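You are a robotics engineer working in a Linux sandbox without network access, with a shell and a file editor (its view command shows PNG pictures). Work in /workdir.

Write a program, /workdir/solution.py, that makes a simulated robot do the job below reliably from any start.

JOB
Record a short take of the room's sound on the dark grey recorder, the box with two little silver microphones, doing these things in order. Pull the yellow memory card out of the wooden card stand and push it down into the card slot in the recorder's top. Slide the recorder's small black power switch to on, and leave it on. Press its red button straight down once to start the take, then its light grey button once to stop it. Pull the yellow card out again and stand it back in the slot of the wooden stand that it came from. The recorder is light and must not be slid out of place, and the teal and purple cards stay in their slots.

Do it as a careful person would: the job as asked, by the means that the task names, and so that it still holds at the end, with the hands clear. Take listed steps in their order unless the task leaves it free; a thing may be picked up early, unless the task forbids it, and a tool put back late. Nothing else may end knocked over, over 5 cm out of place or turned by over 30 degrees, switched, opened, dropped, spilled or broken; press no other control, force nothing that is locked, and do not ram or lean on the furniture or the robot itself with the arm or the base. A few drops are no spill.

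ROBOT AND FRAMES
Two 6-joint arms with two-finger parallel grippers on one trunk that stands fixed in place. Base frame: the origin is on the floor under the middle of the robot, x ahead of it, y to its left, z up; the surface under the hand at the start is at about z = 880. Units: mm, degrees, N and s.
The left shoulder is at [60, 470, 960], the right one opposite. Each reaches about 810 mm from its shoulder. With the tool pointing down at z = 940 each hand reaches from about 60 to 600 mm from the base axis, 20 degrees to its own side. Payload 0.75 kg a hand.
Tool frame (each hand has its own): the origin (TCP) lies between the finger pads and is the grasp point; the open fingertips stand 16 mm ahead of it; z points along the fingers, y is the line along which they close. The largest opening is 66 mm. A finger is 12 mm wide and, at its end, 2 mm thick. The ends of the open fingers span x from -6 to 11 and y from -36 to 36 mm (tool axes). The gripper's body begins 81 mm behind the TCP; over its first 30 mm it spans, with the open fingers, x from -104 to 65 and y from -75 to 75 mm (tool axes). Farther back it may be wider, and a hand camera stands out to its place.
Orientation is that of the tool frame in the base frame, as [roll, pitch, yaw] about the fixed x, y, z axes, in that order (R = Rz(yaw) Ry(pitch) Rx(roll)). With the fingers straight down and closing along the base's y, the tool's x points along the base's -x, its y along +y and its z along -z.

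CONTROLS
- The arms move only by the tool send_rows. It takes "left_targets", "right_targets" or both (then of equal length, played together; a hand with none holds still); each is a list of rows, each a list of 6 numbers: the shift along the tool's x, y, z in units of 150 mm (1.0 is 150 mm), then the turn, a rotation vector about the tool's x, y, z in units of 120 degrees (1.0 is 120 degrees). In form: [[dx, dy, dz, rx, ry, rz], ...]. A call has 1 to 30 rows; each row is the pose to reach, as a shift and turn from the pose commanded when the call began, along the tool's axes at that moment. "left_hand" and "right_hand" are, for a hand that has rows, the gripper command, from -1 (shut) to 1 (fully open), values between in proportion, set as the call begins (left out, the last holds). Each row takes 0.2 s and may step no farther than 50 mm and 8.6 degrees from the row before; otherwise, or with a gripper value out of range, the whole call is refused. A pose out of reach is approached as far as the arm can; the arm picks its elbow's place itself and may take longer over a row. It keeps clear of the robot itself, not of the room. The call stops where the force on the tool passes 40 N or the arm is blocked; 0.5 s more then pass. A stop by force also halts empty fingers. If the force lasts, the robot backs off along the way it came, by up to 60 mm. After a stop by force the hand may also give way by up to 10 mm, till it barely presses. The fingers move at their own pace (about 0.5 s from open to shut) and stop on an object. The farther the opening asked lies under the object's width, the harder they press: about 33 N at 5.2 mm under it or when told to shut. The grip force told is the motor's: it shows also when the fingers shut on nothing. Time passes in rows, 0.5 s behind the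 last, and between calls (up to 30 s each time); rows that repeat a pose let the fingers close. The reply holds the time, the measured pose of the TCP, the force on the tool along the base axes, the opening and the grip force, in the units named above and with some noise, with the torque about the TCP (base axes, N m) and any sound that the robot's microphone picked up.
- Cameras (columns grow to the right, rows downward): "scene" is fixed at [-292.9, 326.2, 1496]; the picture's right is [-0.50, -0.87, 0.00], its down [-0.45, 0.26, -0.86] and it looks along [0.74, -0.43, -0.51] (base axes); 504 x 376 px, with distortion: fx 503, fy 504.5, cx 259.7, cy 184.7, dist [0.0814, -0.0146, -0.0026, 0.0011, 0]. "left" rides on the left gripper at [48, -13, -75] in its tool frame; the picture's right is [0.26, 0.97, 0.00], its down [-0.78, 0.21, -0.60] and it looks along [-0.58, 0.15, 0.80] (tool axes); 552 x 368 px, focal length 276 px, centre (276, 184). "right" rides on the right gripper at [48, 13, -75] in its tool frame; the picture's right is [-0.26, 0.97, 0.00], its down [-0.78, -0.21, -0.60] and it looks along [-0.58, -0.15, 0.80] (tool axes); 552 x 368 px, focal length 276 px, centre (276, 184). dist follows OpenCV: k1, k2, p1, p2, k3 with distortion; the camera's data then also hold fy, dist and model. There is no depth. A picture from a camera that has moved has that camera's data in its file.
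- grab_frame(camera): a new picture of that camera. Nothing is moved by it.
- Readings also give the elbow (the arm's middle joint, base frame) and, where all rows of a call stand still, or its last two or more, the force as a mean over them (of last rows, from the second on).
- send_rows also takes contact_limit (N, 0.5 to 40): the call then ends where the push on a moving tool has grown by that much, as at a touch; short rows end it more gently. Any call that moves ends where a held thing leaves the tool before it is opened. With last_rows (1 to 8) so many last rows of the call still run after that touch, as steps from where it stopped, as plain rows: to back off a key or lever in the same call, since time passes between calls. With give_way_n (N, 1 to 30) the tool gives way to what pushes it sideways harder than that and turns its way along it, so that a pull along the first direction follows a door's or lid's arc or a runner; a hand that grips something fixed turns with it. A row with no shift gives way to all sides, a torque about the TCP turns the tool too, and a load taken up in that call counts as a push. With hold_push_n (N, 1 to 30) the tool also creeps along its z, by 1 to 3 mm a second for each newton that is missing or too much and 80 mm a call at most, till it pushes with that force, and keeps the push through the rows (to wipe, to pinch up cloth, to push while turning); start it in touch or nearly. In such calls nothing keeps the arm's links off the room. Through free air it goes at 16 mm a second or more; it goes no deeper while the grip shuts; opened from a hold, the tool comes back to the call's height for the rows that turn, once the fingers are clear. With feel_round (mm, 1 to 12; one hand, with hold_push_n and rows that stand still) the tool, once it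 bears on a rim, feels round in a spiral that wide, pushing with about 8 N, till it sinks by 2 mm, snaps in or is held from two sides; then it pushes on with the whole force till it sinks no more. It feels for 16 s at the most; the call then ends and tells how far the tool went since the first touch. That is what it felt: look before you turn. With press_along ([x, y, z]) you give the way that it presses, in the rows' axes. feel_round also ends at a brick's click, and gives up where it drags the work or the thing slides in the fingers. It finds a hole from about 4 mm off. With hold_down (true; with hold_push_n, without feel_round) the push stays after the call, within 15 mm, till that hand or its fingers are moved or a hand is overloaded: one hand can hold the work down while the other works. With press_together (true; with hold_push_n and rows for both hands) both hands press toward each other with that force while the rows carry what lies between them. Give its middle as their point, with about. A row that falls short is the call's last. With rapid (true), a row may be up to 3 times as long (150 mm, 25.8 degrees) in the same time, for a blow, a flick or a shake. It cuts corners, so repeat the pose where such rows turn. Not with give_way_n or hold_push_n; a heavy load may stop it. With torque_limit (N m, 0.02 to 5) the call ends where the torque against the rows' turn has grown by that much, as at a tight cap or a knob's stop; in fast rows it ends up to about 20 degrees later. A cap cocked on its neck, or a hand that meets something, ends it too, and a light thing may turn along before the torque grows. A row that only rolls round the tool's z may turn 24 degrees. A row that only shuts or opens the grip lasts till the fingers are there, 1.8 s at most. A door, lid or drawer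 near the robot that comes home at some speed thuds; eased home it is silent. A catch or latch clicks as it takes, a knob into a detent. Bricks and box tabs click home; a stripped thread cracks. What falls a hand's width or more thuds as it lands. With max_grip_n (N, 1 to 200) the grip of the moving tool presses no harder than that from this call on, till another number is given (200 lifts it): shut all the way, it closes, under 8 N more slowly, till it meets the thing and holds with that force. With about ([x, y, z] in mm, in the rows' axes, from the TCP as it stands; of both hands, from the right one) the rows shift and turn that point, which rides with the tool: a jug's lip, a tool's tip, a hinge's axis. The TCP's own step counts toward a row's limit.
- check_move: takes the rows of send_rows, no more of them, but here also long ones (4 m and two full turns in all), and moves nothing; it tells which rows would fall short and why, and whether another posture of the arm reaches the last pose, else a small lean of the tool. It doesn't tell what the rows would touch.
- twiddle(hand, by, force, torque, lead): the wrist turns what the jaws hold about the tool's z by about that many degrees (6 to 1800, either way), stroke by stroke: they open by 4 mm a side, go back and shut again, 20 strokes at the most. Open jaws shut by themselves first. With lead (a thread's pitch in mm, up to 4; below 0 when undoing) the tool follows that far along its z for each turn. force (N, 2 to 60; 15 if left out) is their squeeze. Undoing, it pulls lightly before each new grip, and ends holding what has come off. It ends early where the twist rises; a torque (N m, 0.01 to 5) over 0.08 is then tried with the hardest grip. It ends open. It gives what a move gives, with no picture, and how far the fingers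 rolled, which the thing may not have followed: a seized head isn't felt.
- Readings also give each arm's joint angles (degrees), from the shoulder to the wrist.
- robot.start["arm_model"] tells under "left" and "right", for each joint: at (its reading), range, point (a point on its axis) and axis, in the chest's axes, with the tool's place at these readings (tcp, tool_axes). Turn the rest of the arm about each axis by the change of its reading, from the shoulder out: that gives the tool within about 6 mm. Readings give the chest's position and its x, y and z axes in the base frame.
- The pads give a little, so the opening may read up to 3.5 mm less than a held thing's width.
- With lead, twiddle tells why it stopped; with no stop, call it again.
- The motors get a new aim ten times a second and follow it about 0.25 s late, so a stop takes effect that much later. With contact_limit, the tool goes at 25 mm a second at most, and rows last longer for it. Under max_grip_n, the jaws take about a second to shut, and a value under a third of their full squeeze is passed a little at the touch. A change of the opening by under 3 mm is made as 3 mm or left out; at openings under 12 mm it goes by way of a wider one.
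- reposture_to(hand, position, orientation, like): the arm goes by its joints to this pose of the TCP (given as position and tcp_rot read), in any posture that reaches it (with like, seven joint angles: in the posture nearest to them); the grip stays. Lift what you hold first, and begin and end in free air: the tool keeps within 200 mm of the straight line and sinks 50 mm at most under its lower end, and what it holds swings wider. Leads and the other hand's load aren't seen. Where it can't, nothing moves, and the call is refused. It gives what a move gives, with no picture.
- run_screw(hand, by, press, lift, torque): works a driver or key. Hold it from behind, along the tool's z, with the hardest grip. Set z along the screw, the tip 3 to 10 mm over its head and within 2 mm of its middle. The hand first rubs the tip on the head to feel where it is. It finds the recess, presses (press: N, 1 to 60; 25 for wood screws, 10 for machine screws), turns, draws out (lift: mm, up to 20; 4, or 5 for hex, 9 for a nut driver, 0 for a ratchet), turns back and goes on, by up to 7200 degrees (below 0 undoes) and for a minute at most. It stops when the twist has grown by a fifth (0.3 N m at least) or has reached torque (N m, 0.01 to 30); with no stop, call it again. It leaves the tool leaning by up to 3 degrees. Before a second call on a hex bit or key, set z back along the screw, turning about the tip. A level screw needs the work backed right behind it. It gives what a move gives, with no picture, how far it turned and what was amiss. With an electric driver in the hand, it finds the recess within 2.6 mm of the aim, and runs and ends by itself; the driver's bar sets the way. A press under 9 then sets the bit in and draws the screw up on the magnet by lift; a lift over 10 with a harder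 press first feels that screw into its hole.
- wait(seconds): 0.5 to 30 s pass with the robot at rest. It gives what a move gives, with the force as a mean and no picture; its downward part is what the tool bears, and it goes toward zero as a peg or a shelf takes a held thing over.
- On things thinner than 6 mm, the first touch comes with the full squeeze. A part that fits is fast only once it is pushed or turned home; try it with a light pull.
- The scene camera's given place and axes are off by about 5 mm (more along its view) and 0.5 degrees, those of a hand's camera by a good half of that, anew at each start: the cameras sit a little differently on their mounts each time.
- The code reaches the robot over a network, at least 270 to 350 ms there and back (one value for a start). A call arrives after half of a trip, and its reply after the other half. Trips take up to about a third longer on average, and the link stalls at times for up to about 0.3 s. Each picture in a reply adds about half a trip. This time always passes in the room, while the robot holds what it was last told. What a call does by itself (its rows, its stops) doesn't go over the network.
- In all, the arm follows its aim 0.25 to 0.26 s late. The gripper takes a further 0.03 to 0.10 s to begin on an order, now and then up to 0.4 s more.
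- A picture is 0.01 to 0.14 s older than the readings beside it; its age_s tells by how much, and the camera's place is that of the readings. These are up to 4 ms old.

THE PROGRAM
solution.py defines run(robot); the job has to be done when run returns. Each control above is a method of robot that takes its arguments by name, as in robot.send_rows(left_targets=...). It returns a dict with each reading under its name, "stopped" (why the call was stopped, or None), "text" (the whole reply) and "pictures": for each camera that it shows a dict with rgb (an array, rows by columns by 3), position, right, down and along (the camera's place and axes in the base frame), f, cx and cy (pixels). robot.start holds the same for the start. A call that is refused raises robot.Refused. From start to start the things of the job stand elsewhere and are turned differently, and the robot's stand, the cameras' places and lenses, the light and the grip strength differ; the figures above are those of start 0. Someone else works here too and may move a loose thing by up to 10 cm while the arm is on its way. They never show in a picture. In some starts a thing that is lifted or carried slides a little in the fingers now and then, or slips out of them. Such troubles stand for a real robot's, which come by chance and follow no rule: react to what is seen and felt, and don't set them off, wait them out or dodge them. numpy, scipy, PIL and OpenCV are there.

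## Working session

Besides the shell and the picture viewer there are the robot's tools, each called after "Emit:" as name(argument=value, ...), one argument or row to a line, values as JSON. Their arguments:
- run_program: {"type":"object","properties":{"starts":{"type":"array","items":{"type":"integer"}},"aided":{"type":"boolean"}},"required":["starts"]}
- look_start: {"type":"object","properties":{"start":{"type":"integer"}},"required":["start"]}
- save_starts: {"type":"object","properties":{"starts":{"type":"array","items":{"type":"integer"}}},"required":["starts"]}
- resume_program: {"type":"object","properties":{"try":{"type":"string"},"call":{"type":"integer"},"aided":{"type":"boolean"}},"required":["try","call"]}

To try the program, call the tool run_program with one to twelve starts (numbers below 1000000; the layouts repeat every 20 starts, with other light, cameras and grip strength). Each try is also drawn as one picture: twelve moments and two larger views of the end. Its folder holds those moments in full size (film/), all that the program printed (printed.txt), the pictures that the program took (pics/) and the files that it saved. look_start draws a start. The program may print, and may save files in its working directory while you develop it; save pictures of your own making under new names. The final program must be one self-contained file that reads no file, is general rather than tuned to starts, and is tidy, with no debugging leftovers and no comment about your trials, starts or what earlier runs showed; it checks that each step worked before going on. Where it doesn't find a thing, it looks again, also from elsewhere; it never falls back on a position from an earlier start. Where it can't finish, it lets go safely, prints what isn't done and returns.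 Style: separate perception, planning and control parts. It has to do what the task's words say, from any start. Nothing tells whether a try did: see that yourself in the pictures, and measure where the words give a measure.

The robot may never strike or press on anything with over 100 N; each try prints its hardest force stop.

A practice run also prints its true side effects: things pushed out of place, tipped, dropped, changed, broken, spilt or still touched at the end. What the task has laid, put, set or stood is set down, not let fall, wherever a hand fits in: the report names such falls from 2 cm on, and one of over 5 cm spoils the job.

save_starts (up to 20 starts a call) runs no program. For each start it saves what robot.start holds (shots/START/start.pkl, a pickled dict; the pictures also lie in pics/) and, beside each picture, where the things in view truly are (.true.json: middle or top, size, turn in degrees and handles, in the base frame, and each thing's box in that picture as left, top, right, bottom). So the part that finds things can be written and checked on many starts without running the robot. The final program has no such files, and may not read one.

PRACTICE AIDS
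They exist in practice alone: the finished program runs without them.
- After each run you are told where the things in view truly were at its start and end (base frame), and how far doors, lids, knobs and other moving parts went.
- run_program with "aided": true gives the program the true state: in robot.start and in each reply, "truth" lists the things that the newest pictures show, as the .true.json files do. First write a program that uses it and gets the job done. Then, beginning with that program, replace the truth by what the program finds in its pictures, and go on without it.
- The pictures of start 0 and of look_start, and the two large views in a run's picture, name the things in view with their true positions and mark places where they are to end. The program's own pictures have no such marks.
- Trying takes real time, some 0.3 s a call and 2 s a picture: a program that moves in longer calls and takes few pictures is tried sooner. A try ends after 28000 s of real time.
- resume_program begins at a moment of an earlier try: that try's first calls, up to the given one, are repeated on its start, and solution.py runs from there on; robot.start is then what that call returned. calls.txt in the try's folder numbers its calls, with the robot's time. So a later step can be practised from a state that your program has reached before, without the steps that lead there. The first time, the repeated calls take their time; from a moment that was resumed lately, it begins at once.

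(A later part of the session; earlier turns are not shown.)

View /workdir/pics/sheet_scene0.png

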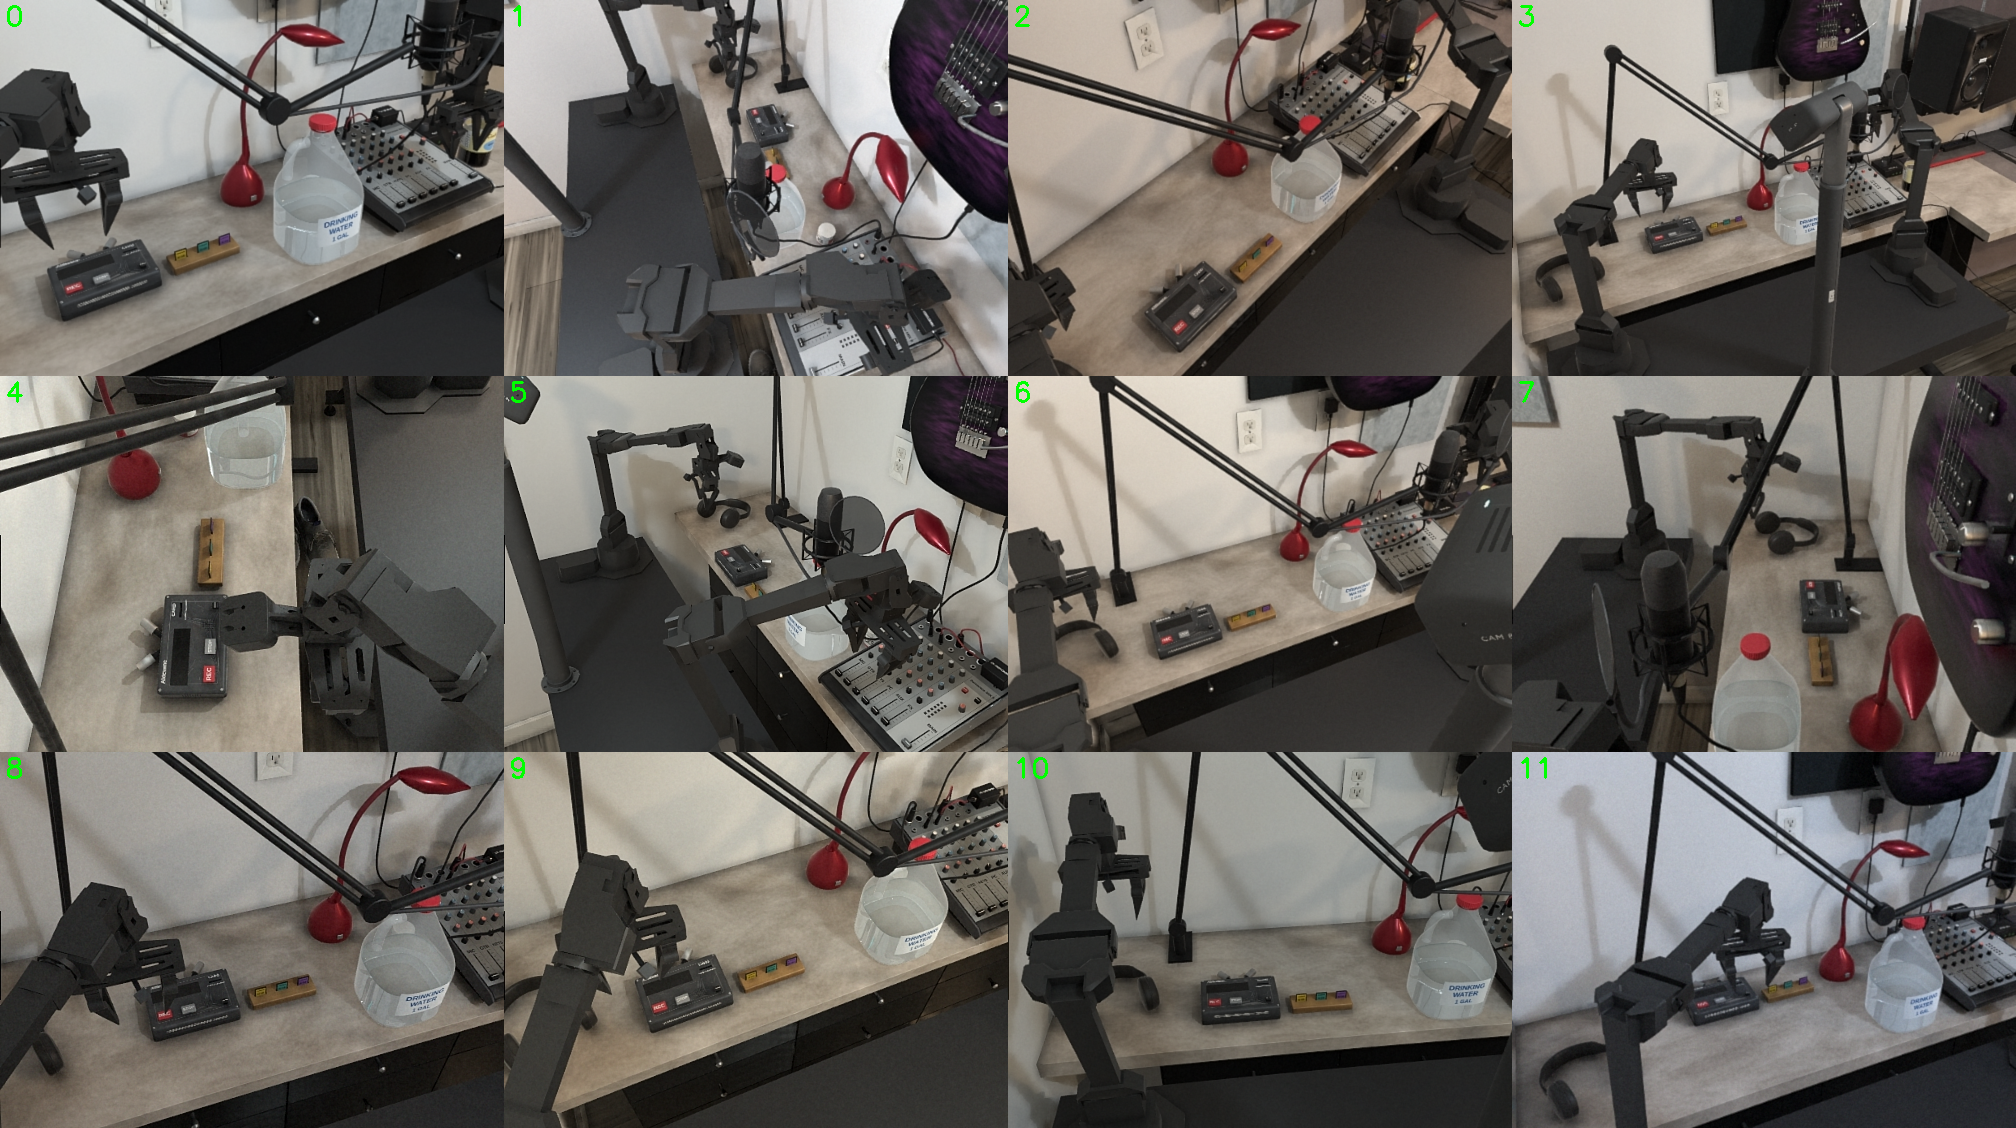

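View /workdir/pics/sheet_scene1.png

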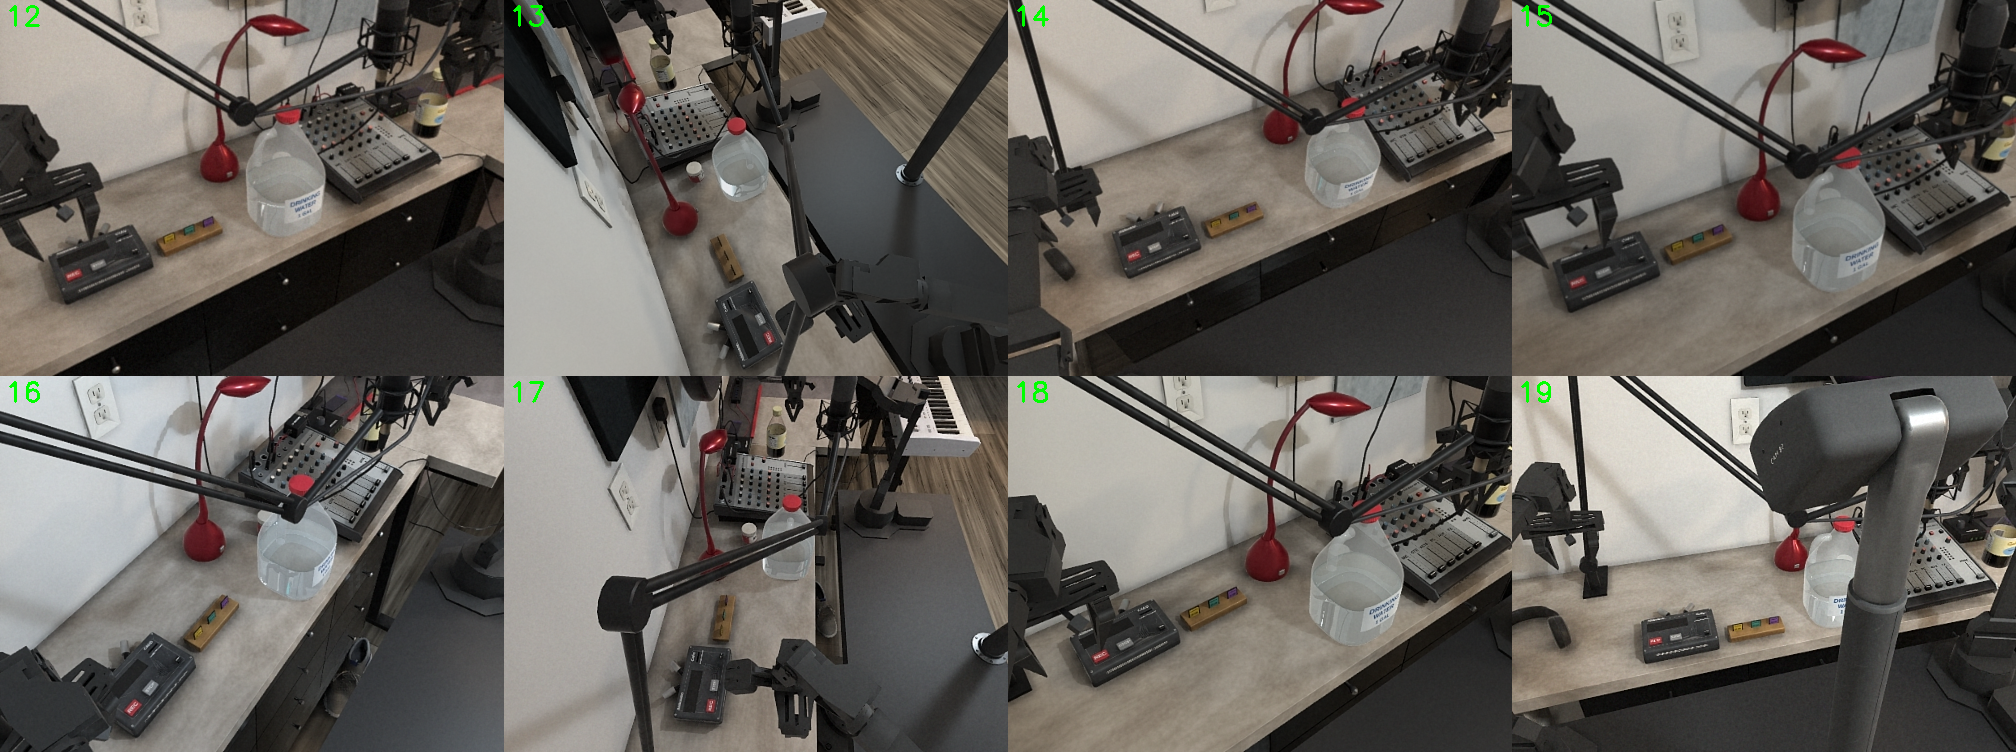

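View /workdir/pics/sheet_left0.png

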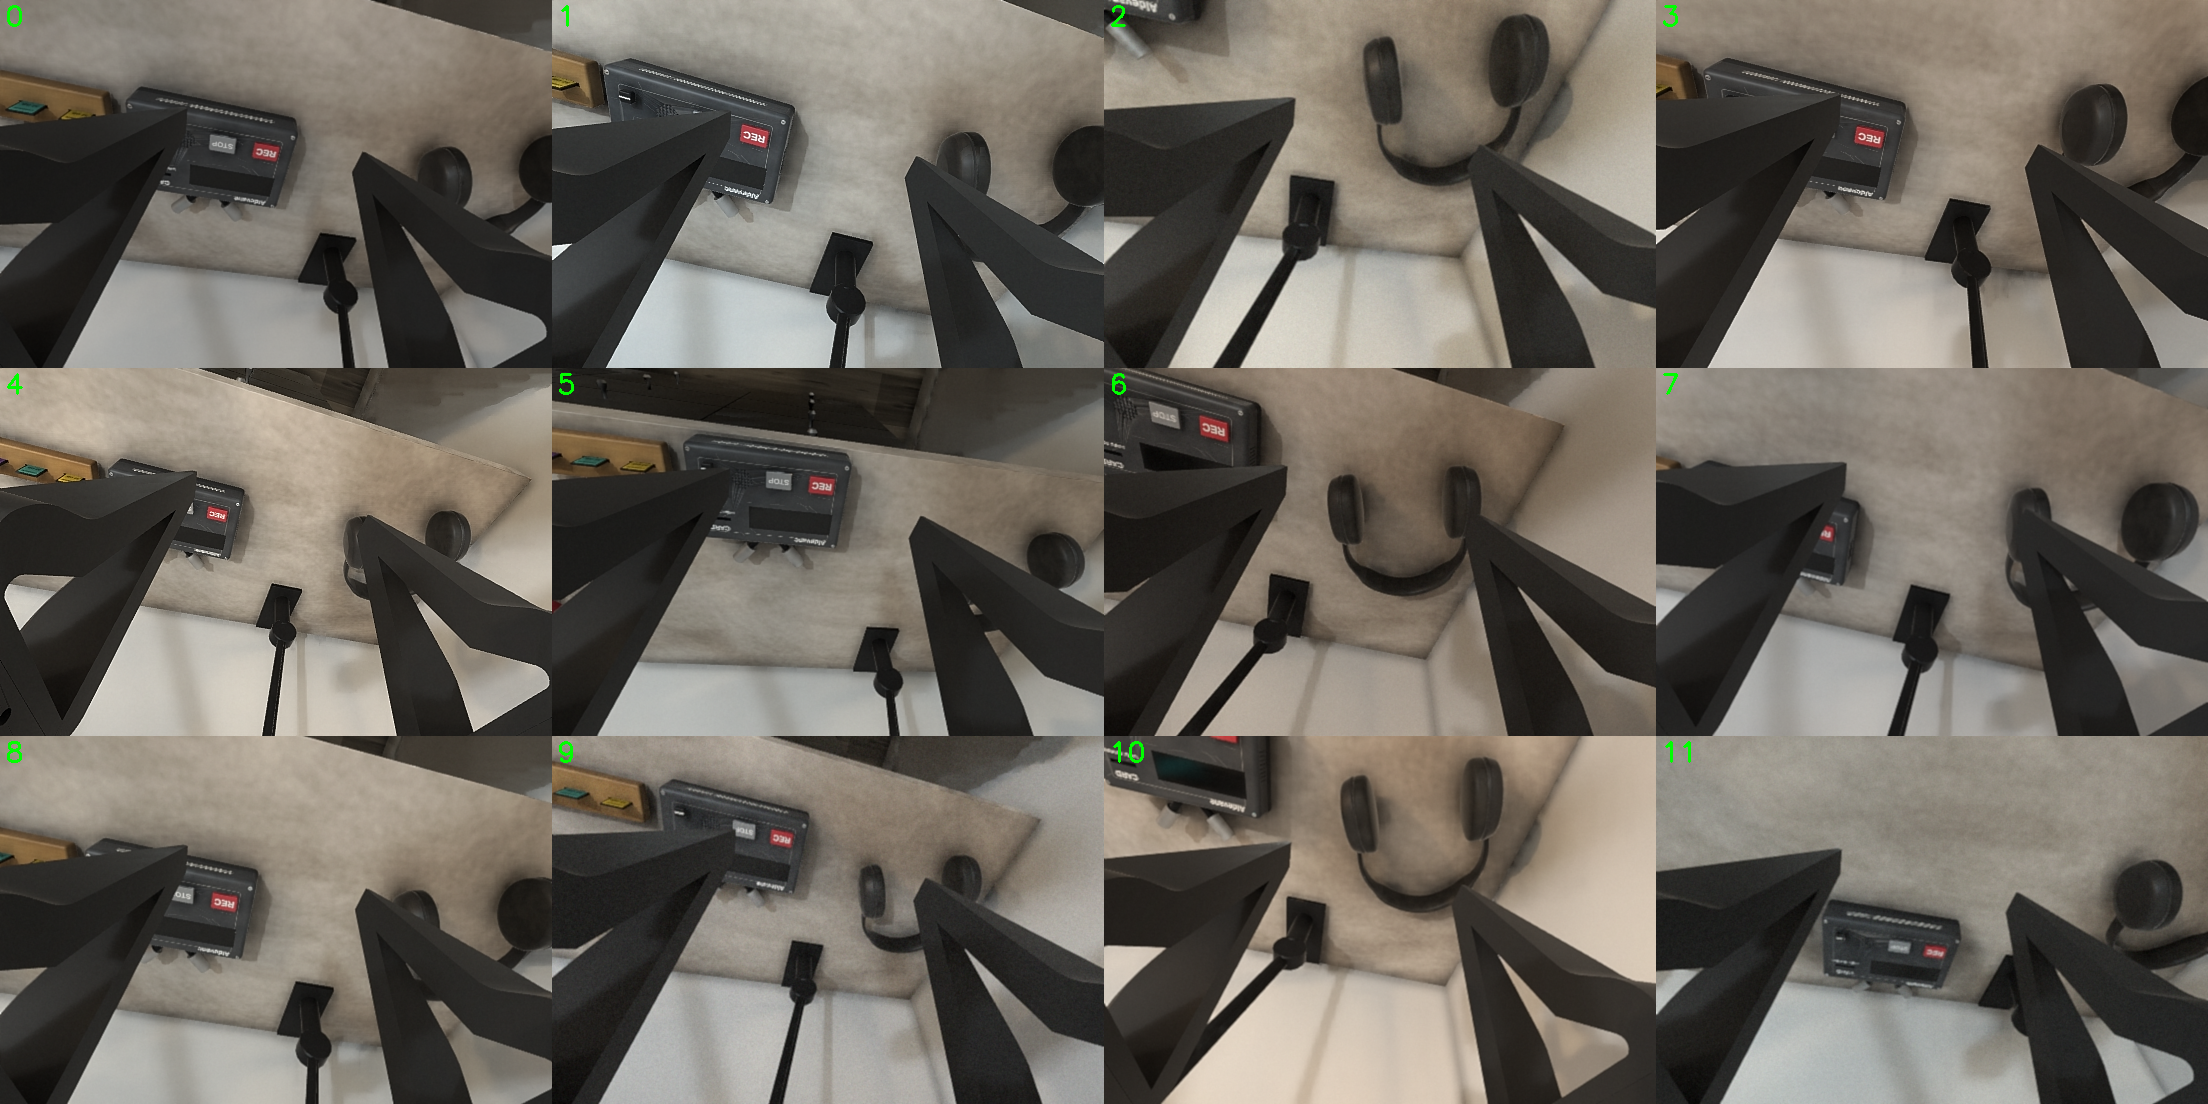

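View /workdir/pics/sheet_left1.png

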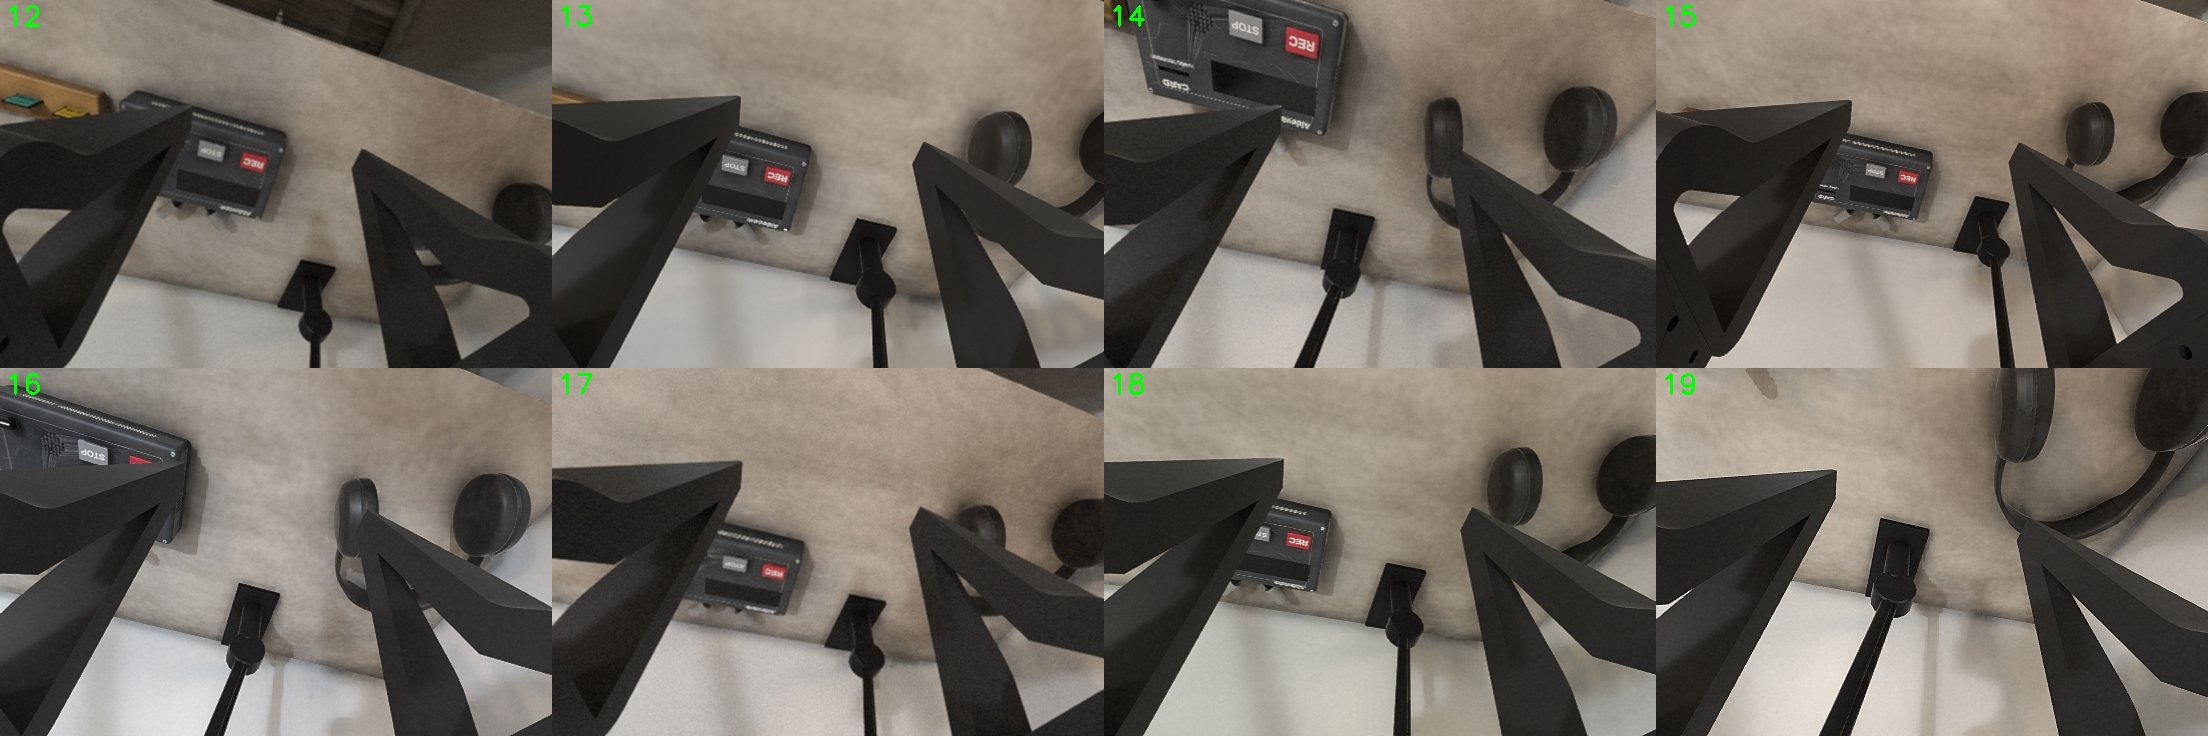

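```bash
cd /workdir; cat > tools/mounts.py <<'E'
import pickle, json, numpy as np
from scipy.spatial.transform import Rotation as Ro
np.set_printoptions(precision=3,suppress=True)
for i in range(20):
    s=pickle.load(open(f'shots/{i}/start.pkl','rb'))
    R=Ro.from_euler('xyz',s['left_tcp_rot'],degrees=True).as_matrix(); p=np.array(s['left_position'])
    c=s['pictures']['left']
    print(i,R.T@(c['position']-p),R.T@c['right'],R.T@c['along'],c['f'],c['rgb'].shape, s['pictures']['scene']['f'], s['pictures']['scene']['rgb'].shape)
E
python3 tools/mounts.py
cat > solution.py <<'E'
import numpy as np, pickle
from scipy.spatial.transform import Rotation as Ro
def pose(r):
    return np.array(r['left_position']), Ro.from_euler('xyz',r['left_tcp_rot'],degrees=True).as_matrix()
def down(yaw,):
    return Ro.from_euler('xyz',[180,0,180+yaw],degrees=True).as_matrix()
def run(robot):
    r=robot.start
    T={t['name']:t for t in r['truth']} if isinstance(r['truth'],list) else None
    print(type(r['truth']), r['truth'] if T is None else list(T))
    P,R=pose(r)
    log=[]
    def go(p,Rn,hand=None,step=25):
        nonlocal P,R
        p=np.array(p,float)
        d=R.T@(p-P); w=Ro.from_matrix(R.T@Rn).as_rotvec(degrees=True)
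        n=int(max(np.linalg.norm(d)/step,np.linalg.norm(w)/7,1))+1
        rows=[list(d*k/n/150)+list(w*k/n/120) for k in range(1,n+1)]
        kw={} if hand is None else {'left_hand':hand}
        r=robot.send_rows(left_targets=rows,**kw)
        P,R=p,Rn
        print('GO',p,list(r['pictures']), r['text'])
        g=robot.grab_frame(camera='left')
        print(g['text'], list(g))
        log.append(g)
        return r
    rec=np.array(T["recorder's card slot"]['top'])
    card=np.array(T["memory card"]['centre'])
    go([rec[0]-70,rec[1]-10,1060],down(0))
    go([rec[0]-40,rec[1]+50,980],down(0))
    go([rec[0]-30,rec[1],960],down(0))
    go([card[0],card[1]-30,980],down(0))
    go([card[0],card[1],1000],down(-90))
    go([card[0],card[1],950],down(-90))
    go([rec[0],rec[1],1000],down(-90))
    go([rec[0],rec[1],960],down(-90),hand=-0.5)
    go([rec[0],rec[1],960],down(-90),hand=-1)
    go([rec[0],rec[1],1000],down(0),hand=-1)
    go([rec[0],rec[1],1000],down(90),hand=1)
    go([rec[0],rec[1],960],down(90),hand=1)
    go([card[0],card[1],960],down(90))
    robot.grab_frame(camera='scene')
    pickle.dump(log,open('log.pkl','wb'))
E
```

```text
0 [ 48.895 -13.406 -75.316] [0.258 0.966 0.   ] [-0.577  0.153  0.803] 276.3 (368, 552, 3) 503.0 (376, 504, 3)
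1 [ 49.191 -12.306 -75.354] [ 0.254  0.967 -0.   ] [-0.577  0.152  0.803] 276.3 (368, 552, 3) 339.3 (376, 504, 3)
2 [ 47.858 -11.937 -75.227] [ 0.253  0.967 -0.   ] [-0.578  0.152  0.802] 276.3 (368, 552, 3) 476.5 (376, 504, 3)
3 [ 48.961 -12.74  -75.69 ] [ 0.256  0.967 -0.001] [-0.577  0.153  0.802] 276.3 (368, 552, 3) 503.0 (376, 504, 3)
4 [ 47.838 -11.656 -75.469] [0.257 0.966 0.   ] [-0.577  0.153  0.802] 276.3 (368, 552, 3) 503.0 (376, 504, 3)
5 [ 48.896 -12.773 -75.536] [ 0.255  0.967 -0.001] [-0.576  0.153  0.803] 276.3 (368, 552, 3) 503.0 (376, 504, 3)
6 [ 48.638 -12.584 -75.378] [0.256 0.967 0.002] [-0.576  0.151  0.803] 276.3 (368, 552, 3) 403.3 (376, 504, 3)
7 [ 48.273 -11.619 -75.54 ] [0.257 0.967 0.   ] [-0.577  0.153  0.802] 276.3 (368, 552, 3) 503.0 (376, 504, 3)
8 [ 48.936 -13.189 -75.446] [ 0.257  0.966 -0.003] [-0.577  0.156  0.802] 276.3 (368, 552, 3) 503.0 (376, 504, 3)
9 [ 48.296 -11.504 -75.609] [ 0.255  0.967 -0.   ] [-0.577  0.152  0.802] 276.3 (368, 552, 3) 503.0 (376, 504, 3)
10 [ 49.44  -13.285 -75.771] [0.257 0.967 0.001] [-0.576  0.152  0.804] 276.3 (368, 552, 3) 503.0 (376, 504, 3)
11 [ 48.303 -13.524 -75.586] [ 0.257  0.966 -0.001] [-0.578  0.155  0.801] 276.3 (368, 552, 3) 503.0 (376, 504, 3)
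12 [ 47.758 -13.606 -75.258] [ 0.255  0.967 -0.001] [-0.577  0.153  0.802] 276.3 (368, 552, 3) 460.0 (376, 504, 3)
13 [ 48.603 -11.86  -75.047] [0.255 0.967 0.001] [-0.579  0.152  0.801] 276.3 (368, 552, 3) 330.0 (376, 504, 3)
14 [ 48.333 -13.383 -74.981] [0.258 0.966 0.002] [-0.576  0.152  0.803] 276.3 (368, 552, 3) 439.2 (376, 504, 3)
15 [ 47.961 -13.705 -75.557] [0.256 0.967 0.002] [-0.577  0.151  0.803] 276.3 (368, 552, 3) 477.9 (376, 504, 3)
16 [ 47.372 -12.018 -75.55 ] [ 0.256  0.967 -0.001] [-0.578  0.153  0.802] 276.3 (368, 552, 3) 493.6 (376, 504, 3)
17 [ 47.135 -12.388 -75.157] [0.256 0.967 0.   ] [-0.576  0.152  0.803] 276.3 (368, 552, 3) 332.9 (376, 504, 3)
18 [ 48.703 -13.521 -75.409] [0.255 0.967 0.   ] [-0.577  0.152  0.802] 276.3 (368, 552, 3) 473.8 (376, 504, 3)
19 [ 48.793 -13.636 -75.541] [0.257 0.967 0.   ] [-0.579  0.154  0.801] 276.3 (368, 552, 3) 444.8 (376, 504, 3)
```

Emit:
run_program(
  starts=[0],
  aided=true,
)

```text
start 0: the program ran to its end; ended at 33 s after 27 calls; force stops 0; side effects: none; picture: runs/002_start0/film.png
truly, at the start (base frame, mm): memory card middle [424.0, 95.0, 902.0], turned -90.0 degrees; recorder's card slot top [469.0, 175.0, 906.0], turned -90.0 degrees; recorder power switch middle [410.0, 170.0, 923.0], slid to 0.0 (shut 0.0, open 12.0); recorder's red button middle [416.0, 285.0, 920.0], slid to -0.0 (shut 0.0, open 2.0); recorder's grey button middle [416.0, 240.0, 920.0], slid to -0.0 (shut 0.0, open 2.0); card stand's left slot top [424.0, 95.0, 886.0], turned -90.0 degrees; aux channel fader middle [315.0, -458.0, 939.0], slid to -0.0 (shut 0.0, open 56.0); effects channel fader middle [317.0, -489.0, 939.0], slid to -0.0 (shut 0.0, open 56.0); computer channel fader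 middle [314.0, -427.0, 939.0], slid to -0.0 (shut 0.0, open 56.0); keys channel fader middle [313.0, -396.0, 939.0], slid to -0.0 (shut 0.0, open 56.0); main fader middle [319.0, -550.0, 939.0], slid to -0.0 (shut 0.0, open 56.0); aux pan knob middle [408.0, -454.0, 951.0], turned to 135.0 degrees (shut 0.0, open 270.0); effects pan knob middle [410.0, -485.0, 951.0], turned to 135.0 degrees (shut 0.0, open 270.0); guitar channel fader middle [311.0, -365.0, 939.0], slid to -0.0 (shut 0.0, open 56.0); computer pan knob middle [407.0, -423.0, 951.0], turned to 135.0 degrees (shut 0.0, open 270.0); keys pan knob middle [406.0, -392.0, 951.0], turned to 135.0 degrees (shut 0.0, open 270.0)
truly, at the end (base frame, mm): memory card middle [424.0, 95.0, 902.0], turned -90.0 degrees; recorder's card slot top [469.0, 175.0, 906.0], turned -90.0 degrees; recorder power switch middle [410.0, 170.0, 923.0], slid to 0.0 (shut 0.0, open 12.0); recorder's red button middle [416.0, 285.0, 920.0], slid to -0.0 (shut 0.0, open 2.0); recorder's grey button middle [416.0, 240.0, 920.0], slid to -0.0 (shut 0.0, open 2.0); card stand's left slot top [424.0, 95.0, 886.0], turned -90.0 degrees; memory card middle [424.0, 50.0, 902.0], turned -90.0 degrees; card stand middle [424.0, 50.0, 889.0], turned -90.0 degrees; aux channel fader middle [315.0, -458.0, 939.0], slid to -0.0 (shut 0.0, open 56.0); effects channel fader middle [317.0, -489.0, 939.0], slid to -0.0 (shut 0.0, open 56.0); memory card middle [424.0, 5.0, 902.0], turned -90.0 degrees; computer channel fader middle [314.0, -427.0, 939.0], slid to -0.0 (shut 0.0, open 56.0); keys channel fader middle [313.0, -396.0, 939.0], slid to -0.0 (shut 0.0, open 56.0); main fader middle [319.0, -550.0, 939.0], slid to -0.0 (shut 0.0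, open 56.0); aux pan knob middle [408.0, -454.0, 951.0], turned to 135.0 degrees (shut 0.0, open 270.0); effects pan knob middle [410.0, -485.0, 951.0], turned to 135.0 degrees (shut 0.0, open 270.0)
truly, parts that move: recorder power switch slides from 0 (shut) to 12 (open) mm: 0 at the start, 0 to 0 on the way, 0 at the end; recorder's red button slides from 0 (shut) to 2 (open) mm: -0 at the start, -0 to -0 on the way, -0 at the end; recorder's grey button slides from 0 (shut) to 2 (open) mm: -0 at the start, -0 to -0 on the way, -0 at the end; aux channel fader slides from 0 (shut) to 56 (open) mm: -0 at the start, -0 to -0 on the way, -0 at the end; effects channel fader slides from 0 (shut) to 56 (open) mm: -0 at the start, -0 to -0 on the way, -0 at the end; computer channel fader slides from 0 (shut) to 56 (open) mm: -0 at the start, -0 to -0 on the way, -0 at the end; keys channel fader slides from 0 (shut) to 56 (open) mm: -0 at the start, -0 to -0 on the way, -0 at the end; main fader slides from 0 (shut) to 56 (open) mm: -0 at the start, -0 to -0 on the way, -0 at the end
aken', 'truth', 'pictures']
GO [ 469.  175. 1000.] [] clock: 28.3
left_position: [470.5, 174.1, 985.6]
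left_tcp_rot: [178.6, 1.1, -90.4]
left_wrist_force: [12.3, -9.3, 2.6]
left_moment: [0.15, 0.39, -0.03]
left_opening: 65.7
left_gripper_force: 0.0
left_joint angles: [35.8, 32.7, 0.0, 56.3, -0.1, 92.8, 125.4]
left_elbow: [232.1, 346.1, 1180.0]
right_position: [299.1, -470.8, 1037.0]
right_tcp_rot: [179.9, -0.5, 179.6]
right_wrist_force: [-0.3, -0.3, 0.0]
right_moment: [-0.09, 0.0, -0.03]
right_opening: 66.0
right_gripper_force: 0.1
right_joint angles: [-0.3, -22.2, 0.0, 116.7, 0.1, 86.0, 0.1]
right_elbow: [2.1, -470.1, 1259.9]
left joints allow a turn about the tool's z of: [300.0, -50.0]
chest position: [-0.2, -0.0, 959.9]
chest axes: [[1.0, 0.0, 0.0], [0.0, 1.0, 0.0], [0.0, 0.0, 1.0]]
taken ['stopped', 'text', 'taken', 'truth', 'pictures']
GO [469. 175. 960.] [] clock: 29.9
left_position: [470.7, 173.5, 950.9]
left_tcp_rot: [179.2, 0.7, -90.3]
left_wrist_force: [16.3, -12.1, 3.2]
left_moment: [0.19, 0.35, -0.02]
left_opening: 65.7
left_gripper_force: 0.2
left_joint angles: [35.9, 32.6, 0.0, 63.2, -0.1, 85.3, 125.6]
left_elbow: [232.0, 346.1, 1181.1]
right_position: [299.1, -470.8, 1037.0]
right_tcp_rot: [179.9, -0.5, 179.6]
right_wrist_force: [-0.6, 0.4, -0.7]
right_moment: [-0.01, -0.03, 0.0]
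right_opening: 66.0
right_gripper_force: 0.0
right_joint angles: [-0.3, -22.2, 0.0, 116.7, 0.1, 86.0, 0.1]
right_elbow: [2.1, -470.1, 1259.9]
left joints allow a turn about the tool's z of: [300.0, -50.0]
chest position: [-0.2, -0.0, 959.9]
chest axes: [[1.0, 0.0, 0.0], [0.0, 1.0, 0.0], [0.0, 0.0, 1.0]]
taken ['stopped', 'text', 'taken', 'truth', 'pictures']
GO [424.  95. 960.] [] clock: 32.1
left_position: [424.6, 96.3, 961.9]
left_tcp_rot: [-179.9, 0.0, -90.0]
left_wrist_force: [-17.8, 19.8, -6.2]
left_moment: [-0.32, -0.34, -0.03]
left_opening: 65.7
left_gripper_force: 0.0
left_joint angles: [45.7, 35.3, 0.0, 56.4, 0.0, 88.2, 135.6]
left_elbow: [215.2, 310.9, 1171.0]
right_position: [299.1, -470.8, 1037.0]
right_tcp_rot: [179.9, -0.5, 179.6]
right_wrist_force: [0.0, 1.1, 0.9]
right_moment: [-0.04, 0.0, 0.0]
right_opening: 66.0
right_gripper_force: 0.0
right_joint angles: [-0.3, -22.2, 0.0, 116.7, 0.1, 86.0, 0.0]
right_elbow: [2.1, -470.1, 1259.9]
left joints allow a turn about the tool's z of: [310.0, -40.0]
chest position: [-0.2, -0.0, 959.9]
chest axes: [[1.0, 0.0, 0.0], [0.0, 1.0, 0.0], [0.0, 0.0, 1.0]]
taken ['stopped', 'text', 'taken', 'truth', 'pictures']
```

```bash
cd /workdir; ls runs/002_start0 runs/002_start0/pics | head -80 | tr '\n' ' '; cat runs/002_start0/calls.txt | cut -c1-150 | head -8; grep -E "GO|left_pos|left_tcp|left_wrist|left_open" runs/002_start0/printed.txt | cut -c1-100 | paste - - - - - | sed 's/left_//g'
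python3 - <<'E'
import cv2,glob,numpy as np
fs=sorted(glob.glob('/workdir/runs/002_start0/pics/*left.png'))
print(len(fs))
ims=[cv2.imread(f) for f in fs][-13:]
ims=ims[:12]
cv2.imwrite('/workdir/pics/a.png',np.vstack([np.hstack(ims[r:r+3]) for r in range(0,12,3)]))
E
```

```text
runs/002_start0: calls.txt film film.png log.pkl pics printed.txt solution.py  runs/002_start0/pics: 000_left.json 000_left.png 000_right.json 000_right.png 000_scene.json 000_scene.png 002_left.json 002_left.png 004_left.json 004_left.png 007_left.json 007_left.png 009_left.json 009_left.png 012_left.json 012_left.png 014_left.json 014_left.png 016_left.json 016_left.png 019_left.json 019_left.png 021_left.json 021_left.png 024_left.json 024_left.png 026_left.json 026_left.png 029_left.json 029_left.png 031_left.json 031_left.png 032_scene.json 032_scene.png 1 1.9 s send_rows
2 2.2 s grab_frame
3 4.2 s send_rows
4 4.5 s grab_frame
5 6.1 s send_rows
6 6.5 s grab_frame
7 8.5 s send_rows
8 8.8 s grab_frame
GO [ 399.  165. 1060.] [] clock: 1.9	position: [398.2, 167.1, 1061.8]	tcp_rot: [179.9, 0.2, 180.0]	wrist_force: [-15.3, 15.3, -10.9]	opening: 66.0
GO [429. 225. 980.] [] clock: 4.2	position: [428.6, 223.0, 969.8]	tcp_rot: [178.9, -1.3, -180.0]	wrist_force: [17.9, -12.8, 3.4]	opening: 66.0
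GO [439. 175. 960.] [] clock: 6.1	position: [437.4, 177.3, 963.0]	tcp_rot: [179.9, 0.2, 180.0]	wrist_force: [-17.0, 12.8, -5.4]	opening: 66.0
GO [424.  65. 980.] [] clock: 8.5	position: [423.4, 67.5, 981.4]	tcp_rot: [179.8, 0.1, 179.9]	wrist_force: [-19.7, 22.5, -8.7]	opening: 66.0
GO [ 424.   95. 1000.] [] clock: 12.4	position: [424.4, 91.7, 982.2]	tcp_rot: [-178.7, -1.5, 90.2]	wrist_force: [21.9, -24.0, 5.4]	opening: 66.0
GO [424.  95. 950.] [] clock: 14.3	position: [424.1, 92.5, 936.0]	tcp_rot: [-178.7, -1.4, 90.0]	wrist_force: [18.7, -18.9, 3.9]	opening: 66.0
GO [ 469.  175. 1000.] [] clock: 16.6	position: [469.5, 172.7, 979.3]	tcp_rot: [-178.1, -1.3, 90.0]	wrist_force: [-0.7, 0.2, -9.0]	opening: 66.0
GO [469. 175. 960.] [] clock: 18.4	position: [468.9, 174.0, 948.5]	tcp_rot: [-178.3, -1.1, 90.0]	wrist_force: [19.2, -15.7, 2.6]	opening: 16.7
GO [469. 175. 960.] [] clock: 20.3	position: [468.5, 175.3, 945.2]	tcp_rot: [-178.4, -1.3, 90.0]	wrist_force: [22.6, -17.3, 2.5]	opening: 0.0
GO [ 469.  175. 1000.] [] clock: 24.4	position: [469.4, 173.8, 982.5]	tcp_rot: [178.9, -1.7, 179.6]	wrist_force: [-4.7, 3.1, -9.1]	opening: 0.0
GO [ 469.  175. 1000.] [] clock: 28.3	position: [470.5, 174.1, 985.6]	tcp_rot: [178.6, 1.1, -90.4]	wrist_force: [12.3, -9.3, 2.6]	opening: 65.7
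GO [469. 175. 960.] [] clock: 29.9	position: [470.7, 173.5, 950.9]	tcp_rot: [179.2, 0.7, -90.3]	wrist_force: [16.3, -12.1, 3.2]	opening: 65.7
GO [424.  95. 960.] [] clock: 32.1	position: [424.6, 96.3, 961.9]	tcp_rot: [-179.9, 0.0, -90.0]	wrist_force: [-17.8, 19.8, -6.2]	opening: 65.7
14
```

View /workdir/pics/a.png

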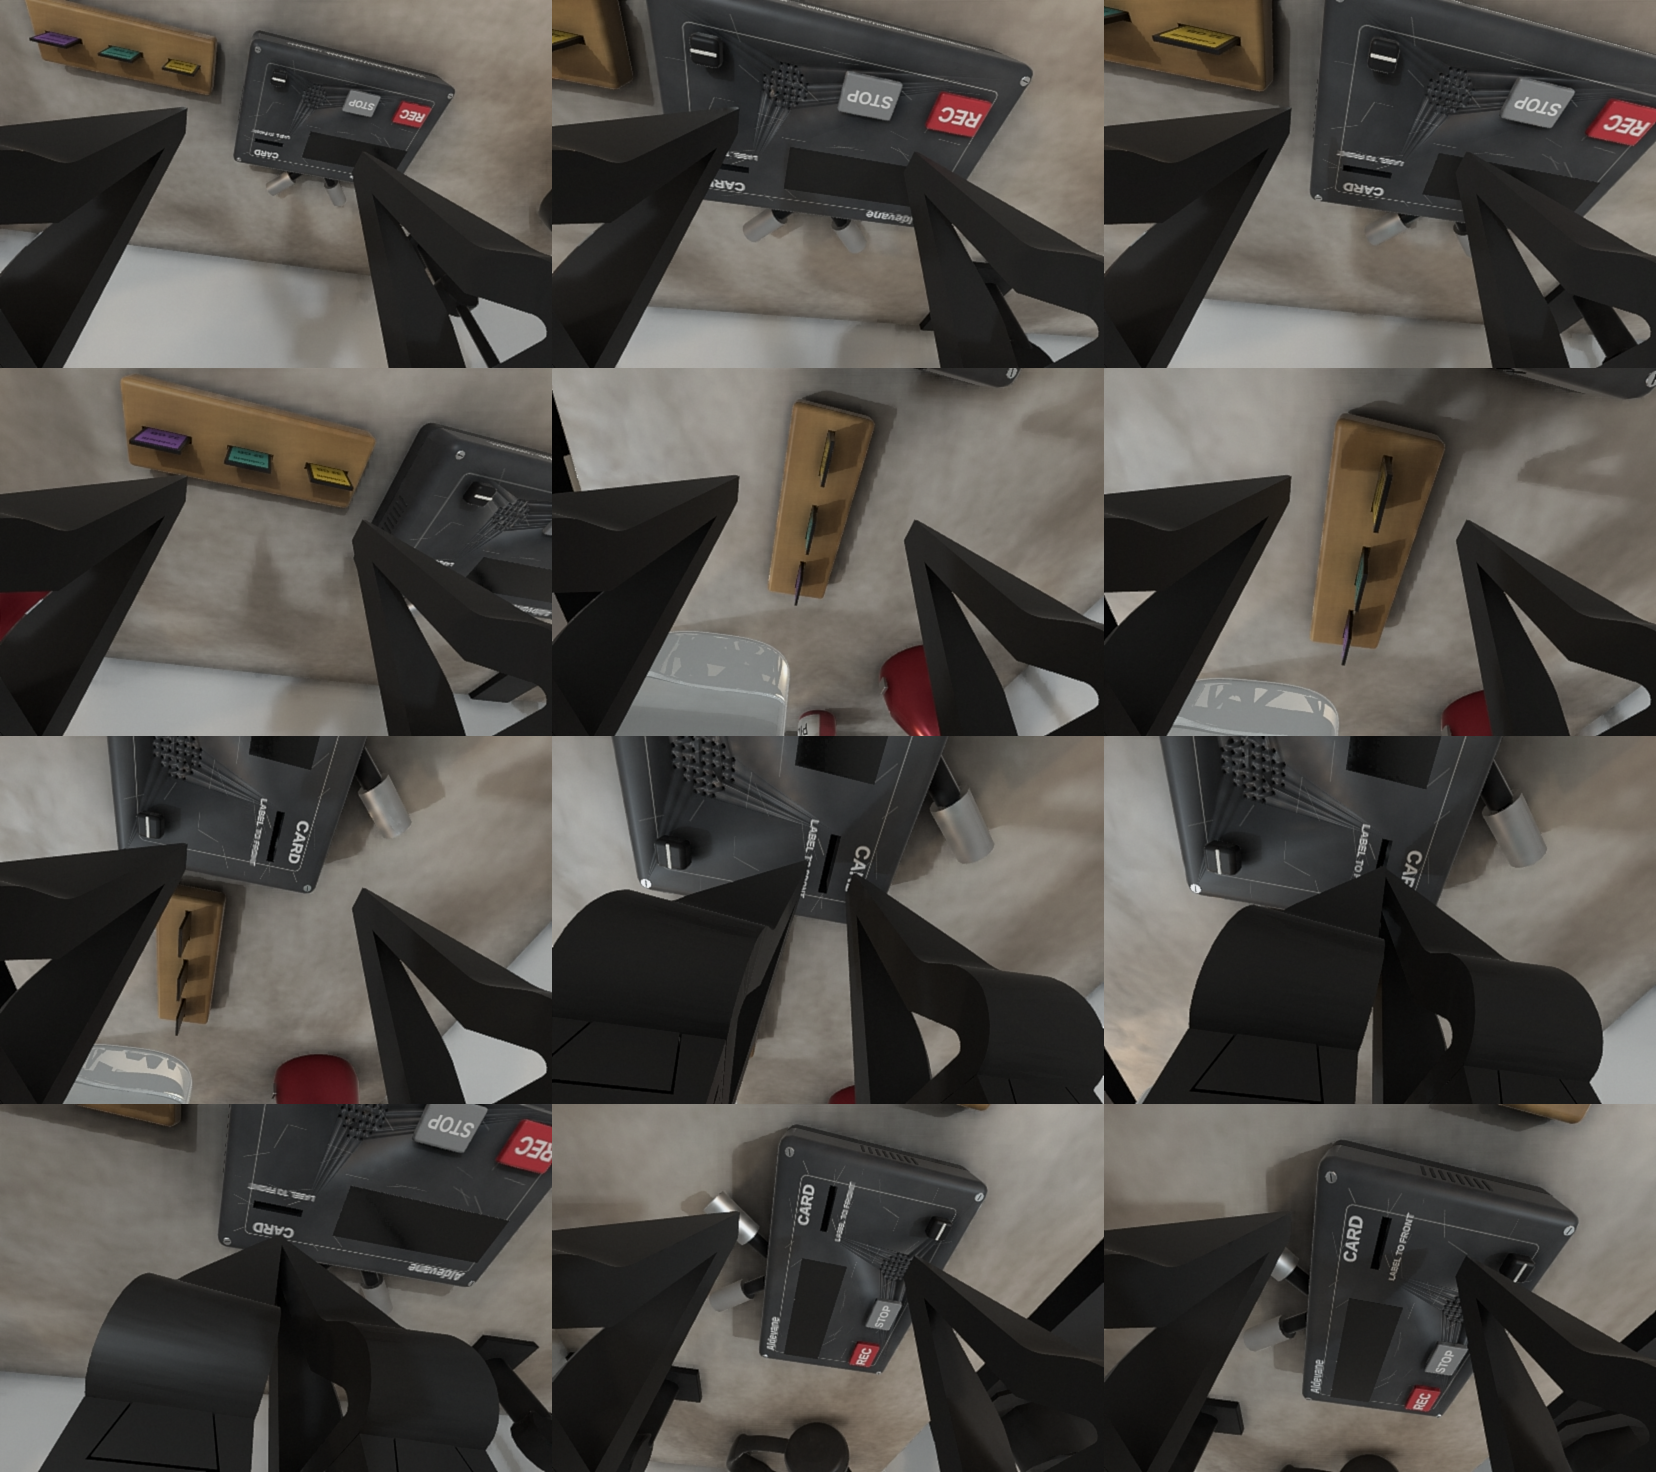

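```bash
cd /workdir; python3 - <<'E'
import cv2,glob,numpy as np
d='runs/002_start0/pics/'
a=cv2.imread(d+'004_left.png')[0:260,60:500]
a=cv2.resize(a,None,fx=3.5,fy=3.5,interpolation=cv2.INTER_CUBIC)
a=(255*(a/255.)**0.65).astype(np.uint8)
b=cv2.imread(d+'014_left.png')[30:300,180:400]
b=cv2.resize(b,None,fx=3.5,fy=3.5,interpolation=cv2.INTER_CUBIC)[:a.shape[0]]
b=(255*(b/255.)**0.65).astype(np.uint8)
cv2.imwrite('pics/a.png',np.hstack([a,b]))
import pickle
L=pickle.load(open('runs/002_start0/log.pkl','rb'))
print(L[1]['taken'], {k:v for k,v in L[1]['pictures']['left'].items() if k!='rgb'})
for t in L[3]['truth']:
    if 'fader' not in t['name'] and 'knob' not in t['name']: print(t)
E
```

```text
 {'position': array([ 381.4,  208.7, 1045.6]), 'right': array([-0.2573,  0.9661,  0.0244]), 'down': array([0.789 , 0.1955, 0.5825]), 'along': array([ 0.5579,  0.1692, -0.8125]), 'f': 276.3, 'cx': 276.0, 'cy': 184.0, 'age_s': 0.043}
{'name': 'memory card', 'centre': [424.0, 95.0, 902.0], 'size': [24.0, 2.0, 32.0], 'yaw': -90.0, 'tilt': 0, 'foot_top_z': [886.0, 918.0]}
{'name': "recorder's card slot", 'top': [469.0, 175.0, 906.0], 'size': [26.0, 4.0], 'yaw': -90.0}
{'name': 'recorder power switch', 'centre': [410.0, 170.0, 923.0], 'moves': 'slides', 'axis': [1.0, 0.0, 0.0], 'now': 0.0, 'shut_open': [0.0, 12.0]}
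{'name': "recorder's red button", 'centre': [416.0, 285.0, 920.0], 'moves': 'slides', 'axis': [0.0, 0.0, -1.0], 'now': -0.0, 'shut_open': [0.0, 2.0]}
{'name': "recorder's grey button", 'centre': [416.0, 240.0, 920.0], 'moves': 'slides', 'axis': [0.0, 0.0, -1.0], 'now': -0.0, 'shut_open': [0.0, 2.0]}
{'name': "card stand's left slot", 'top': [424.0, 95.0, 886.0], 'size': [26.0, 4.0], 'yaw': -90.0}
{'name': 'memory card', 'centre': [424.0, 50.0, 902.0], 'size': [24.0, 2.0, 32.0], 'yaw': -90.0, 'tilt': 0, 'foot_top_z': [886.0, 918.0]}
{'name': 'card stand', 'centre': [424.0, 50.0, 889.0], 'size': [135.0, 45.0, 18.0], 'yaw': -90.0, 'tilt': 0, 'foot_top_z': [880.0, 898.0]}
{'name': 'memory card', 'centre': [424.0, 5.0, 902.0], 'size': [24.0, 2.0, 32.0], 'yaw': -90.0, 'tilt': 0, 'foot_top_z': [886.0, 918.0]}
```

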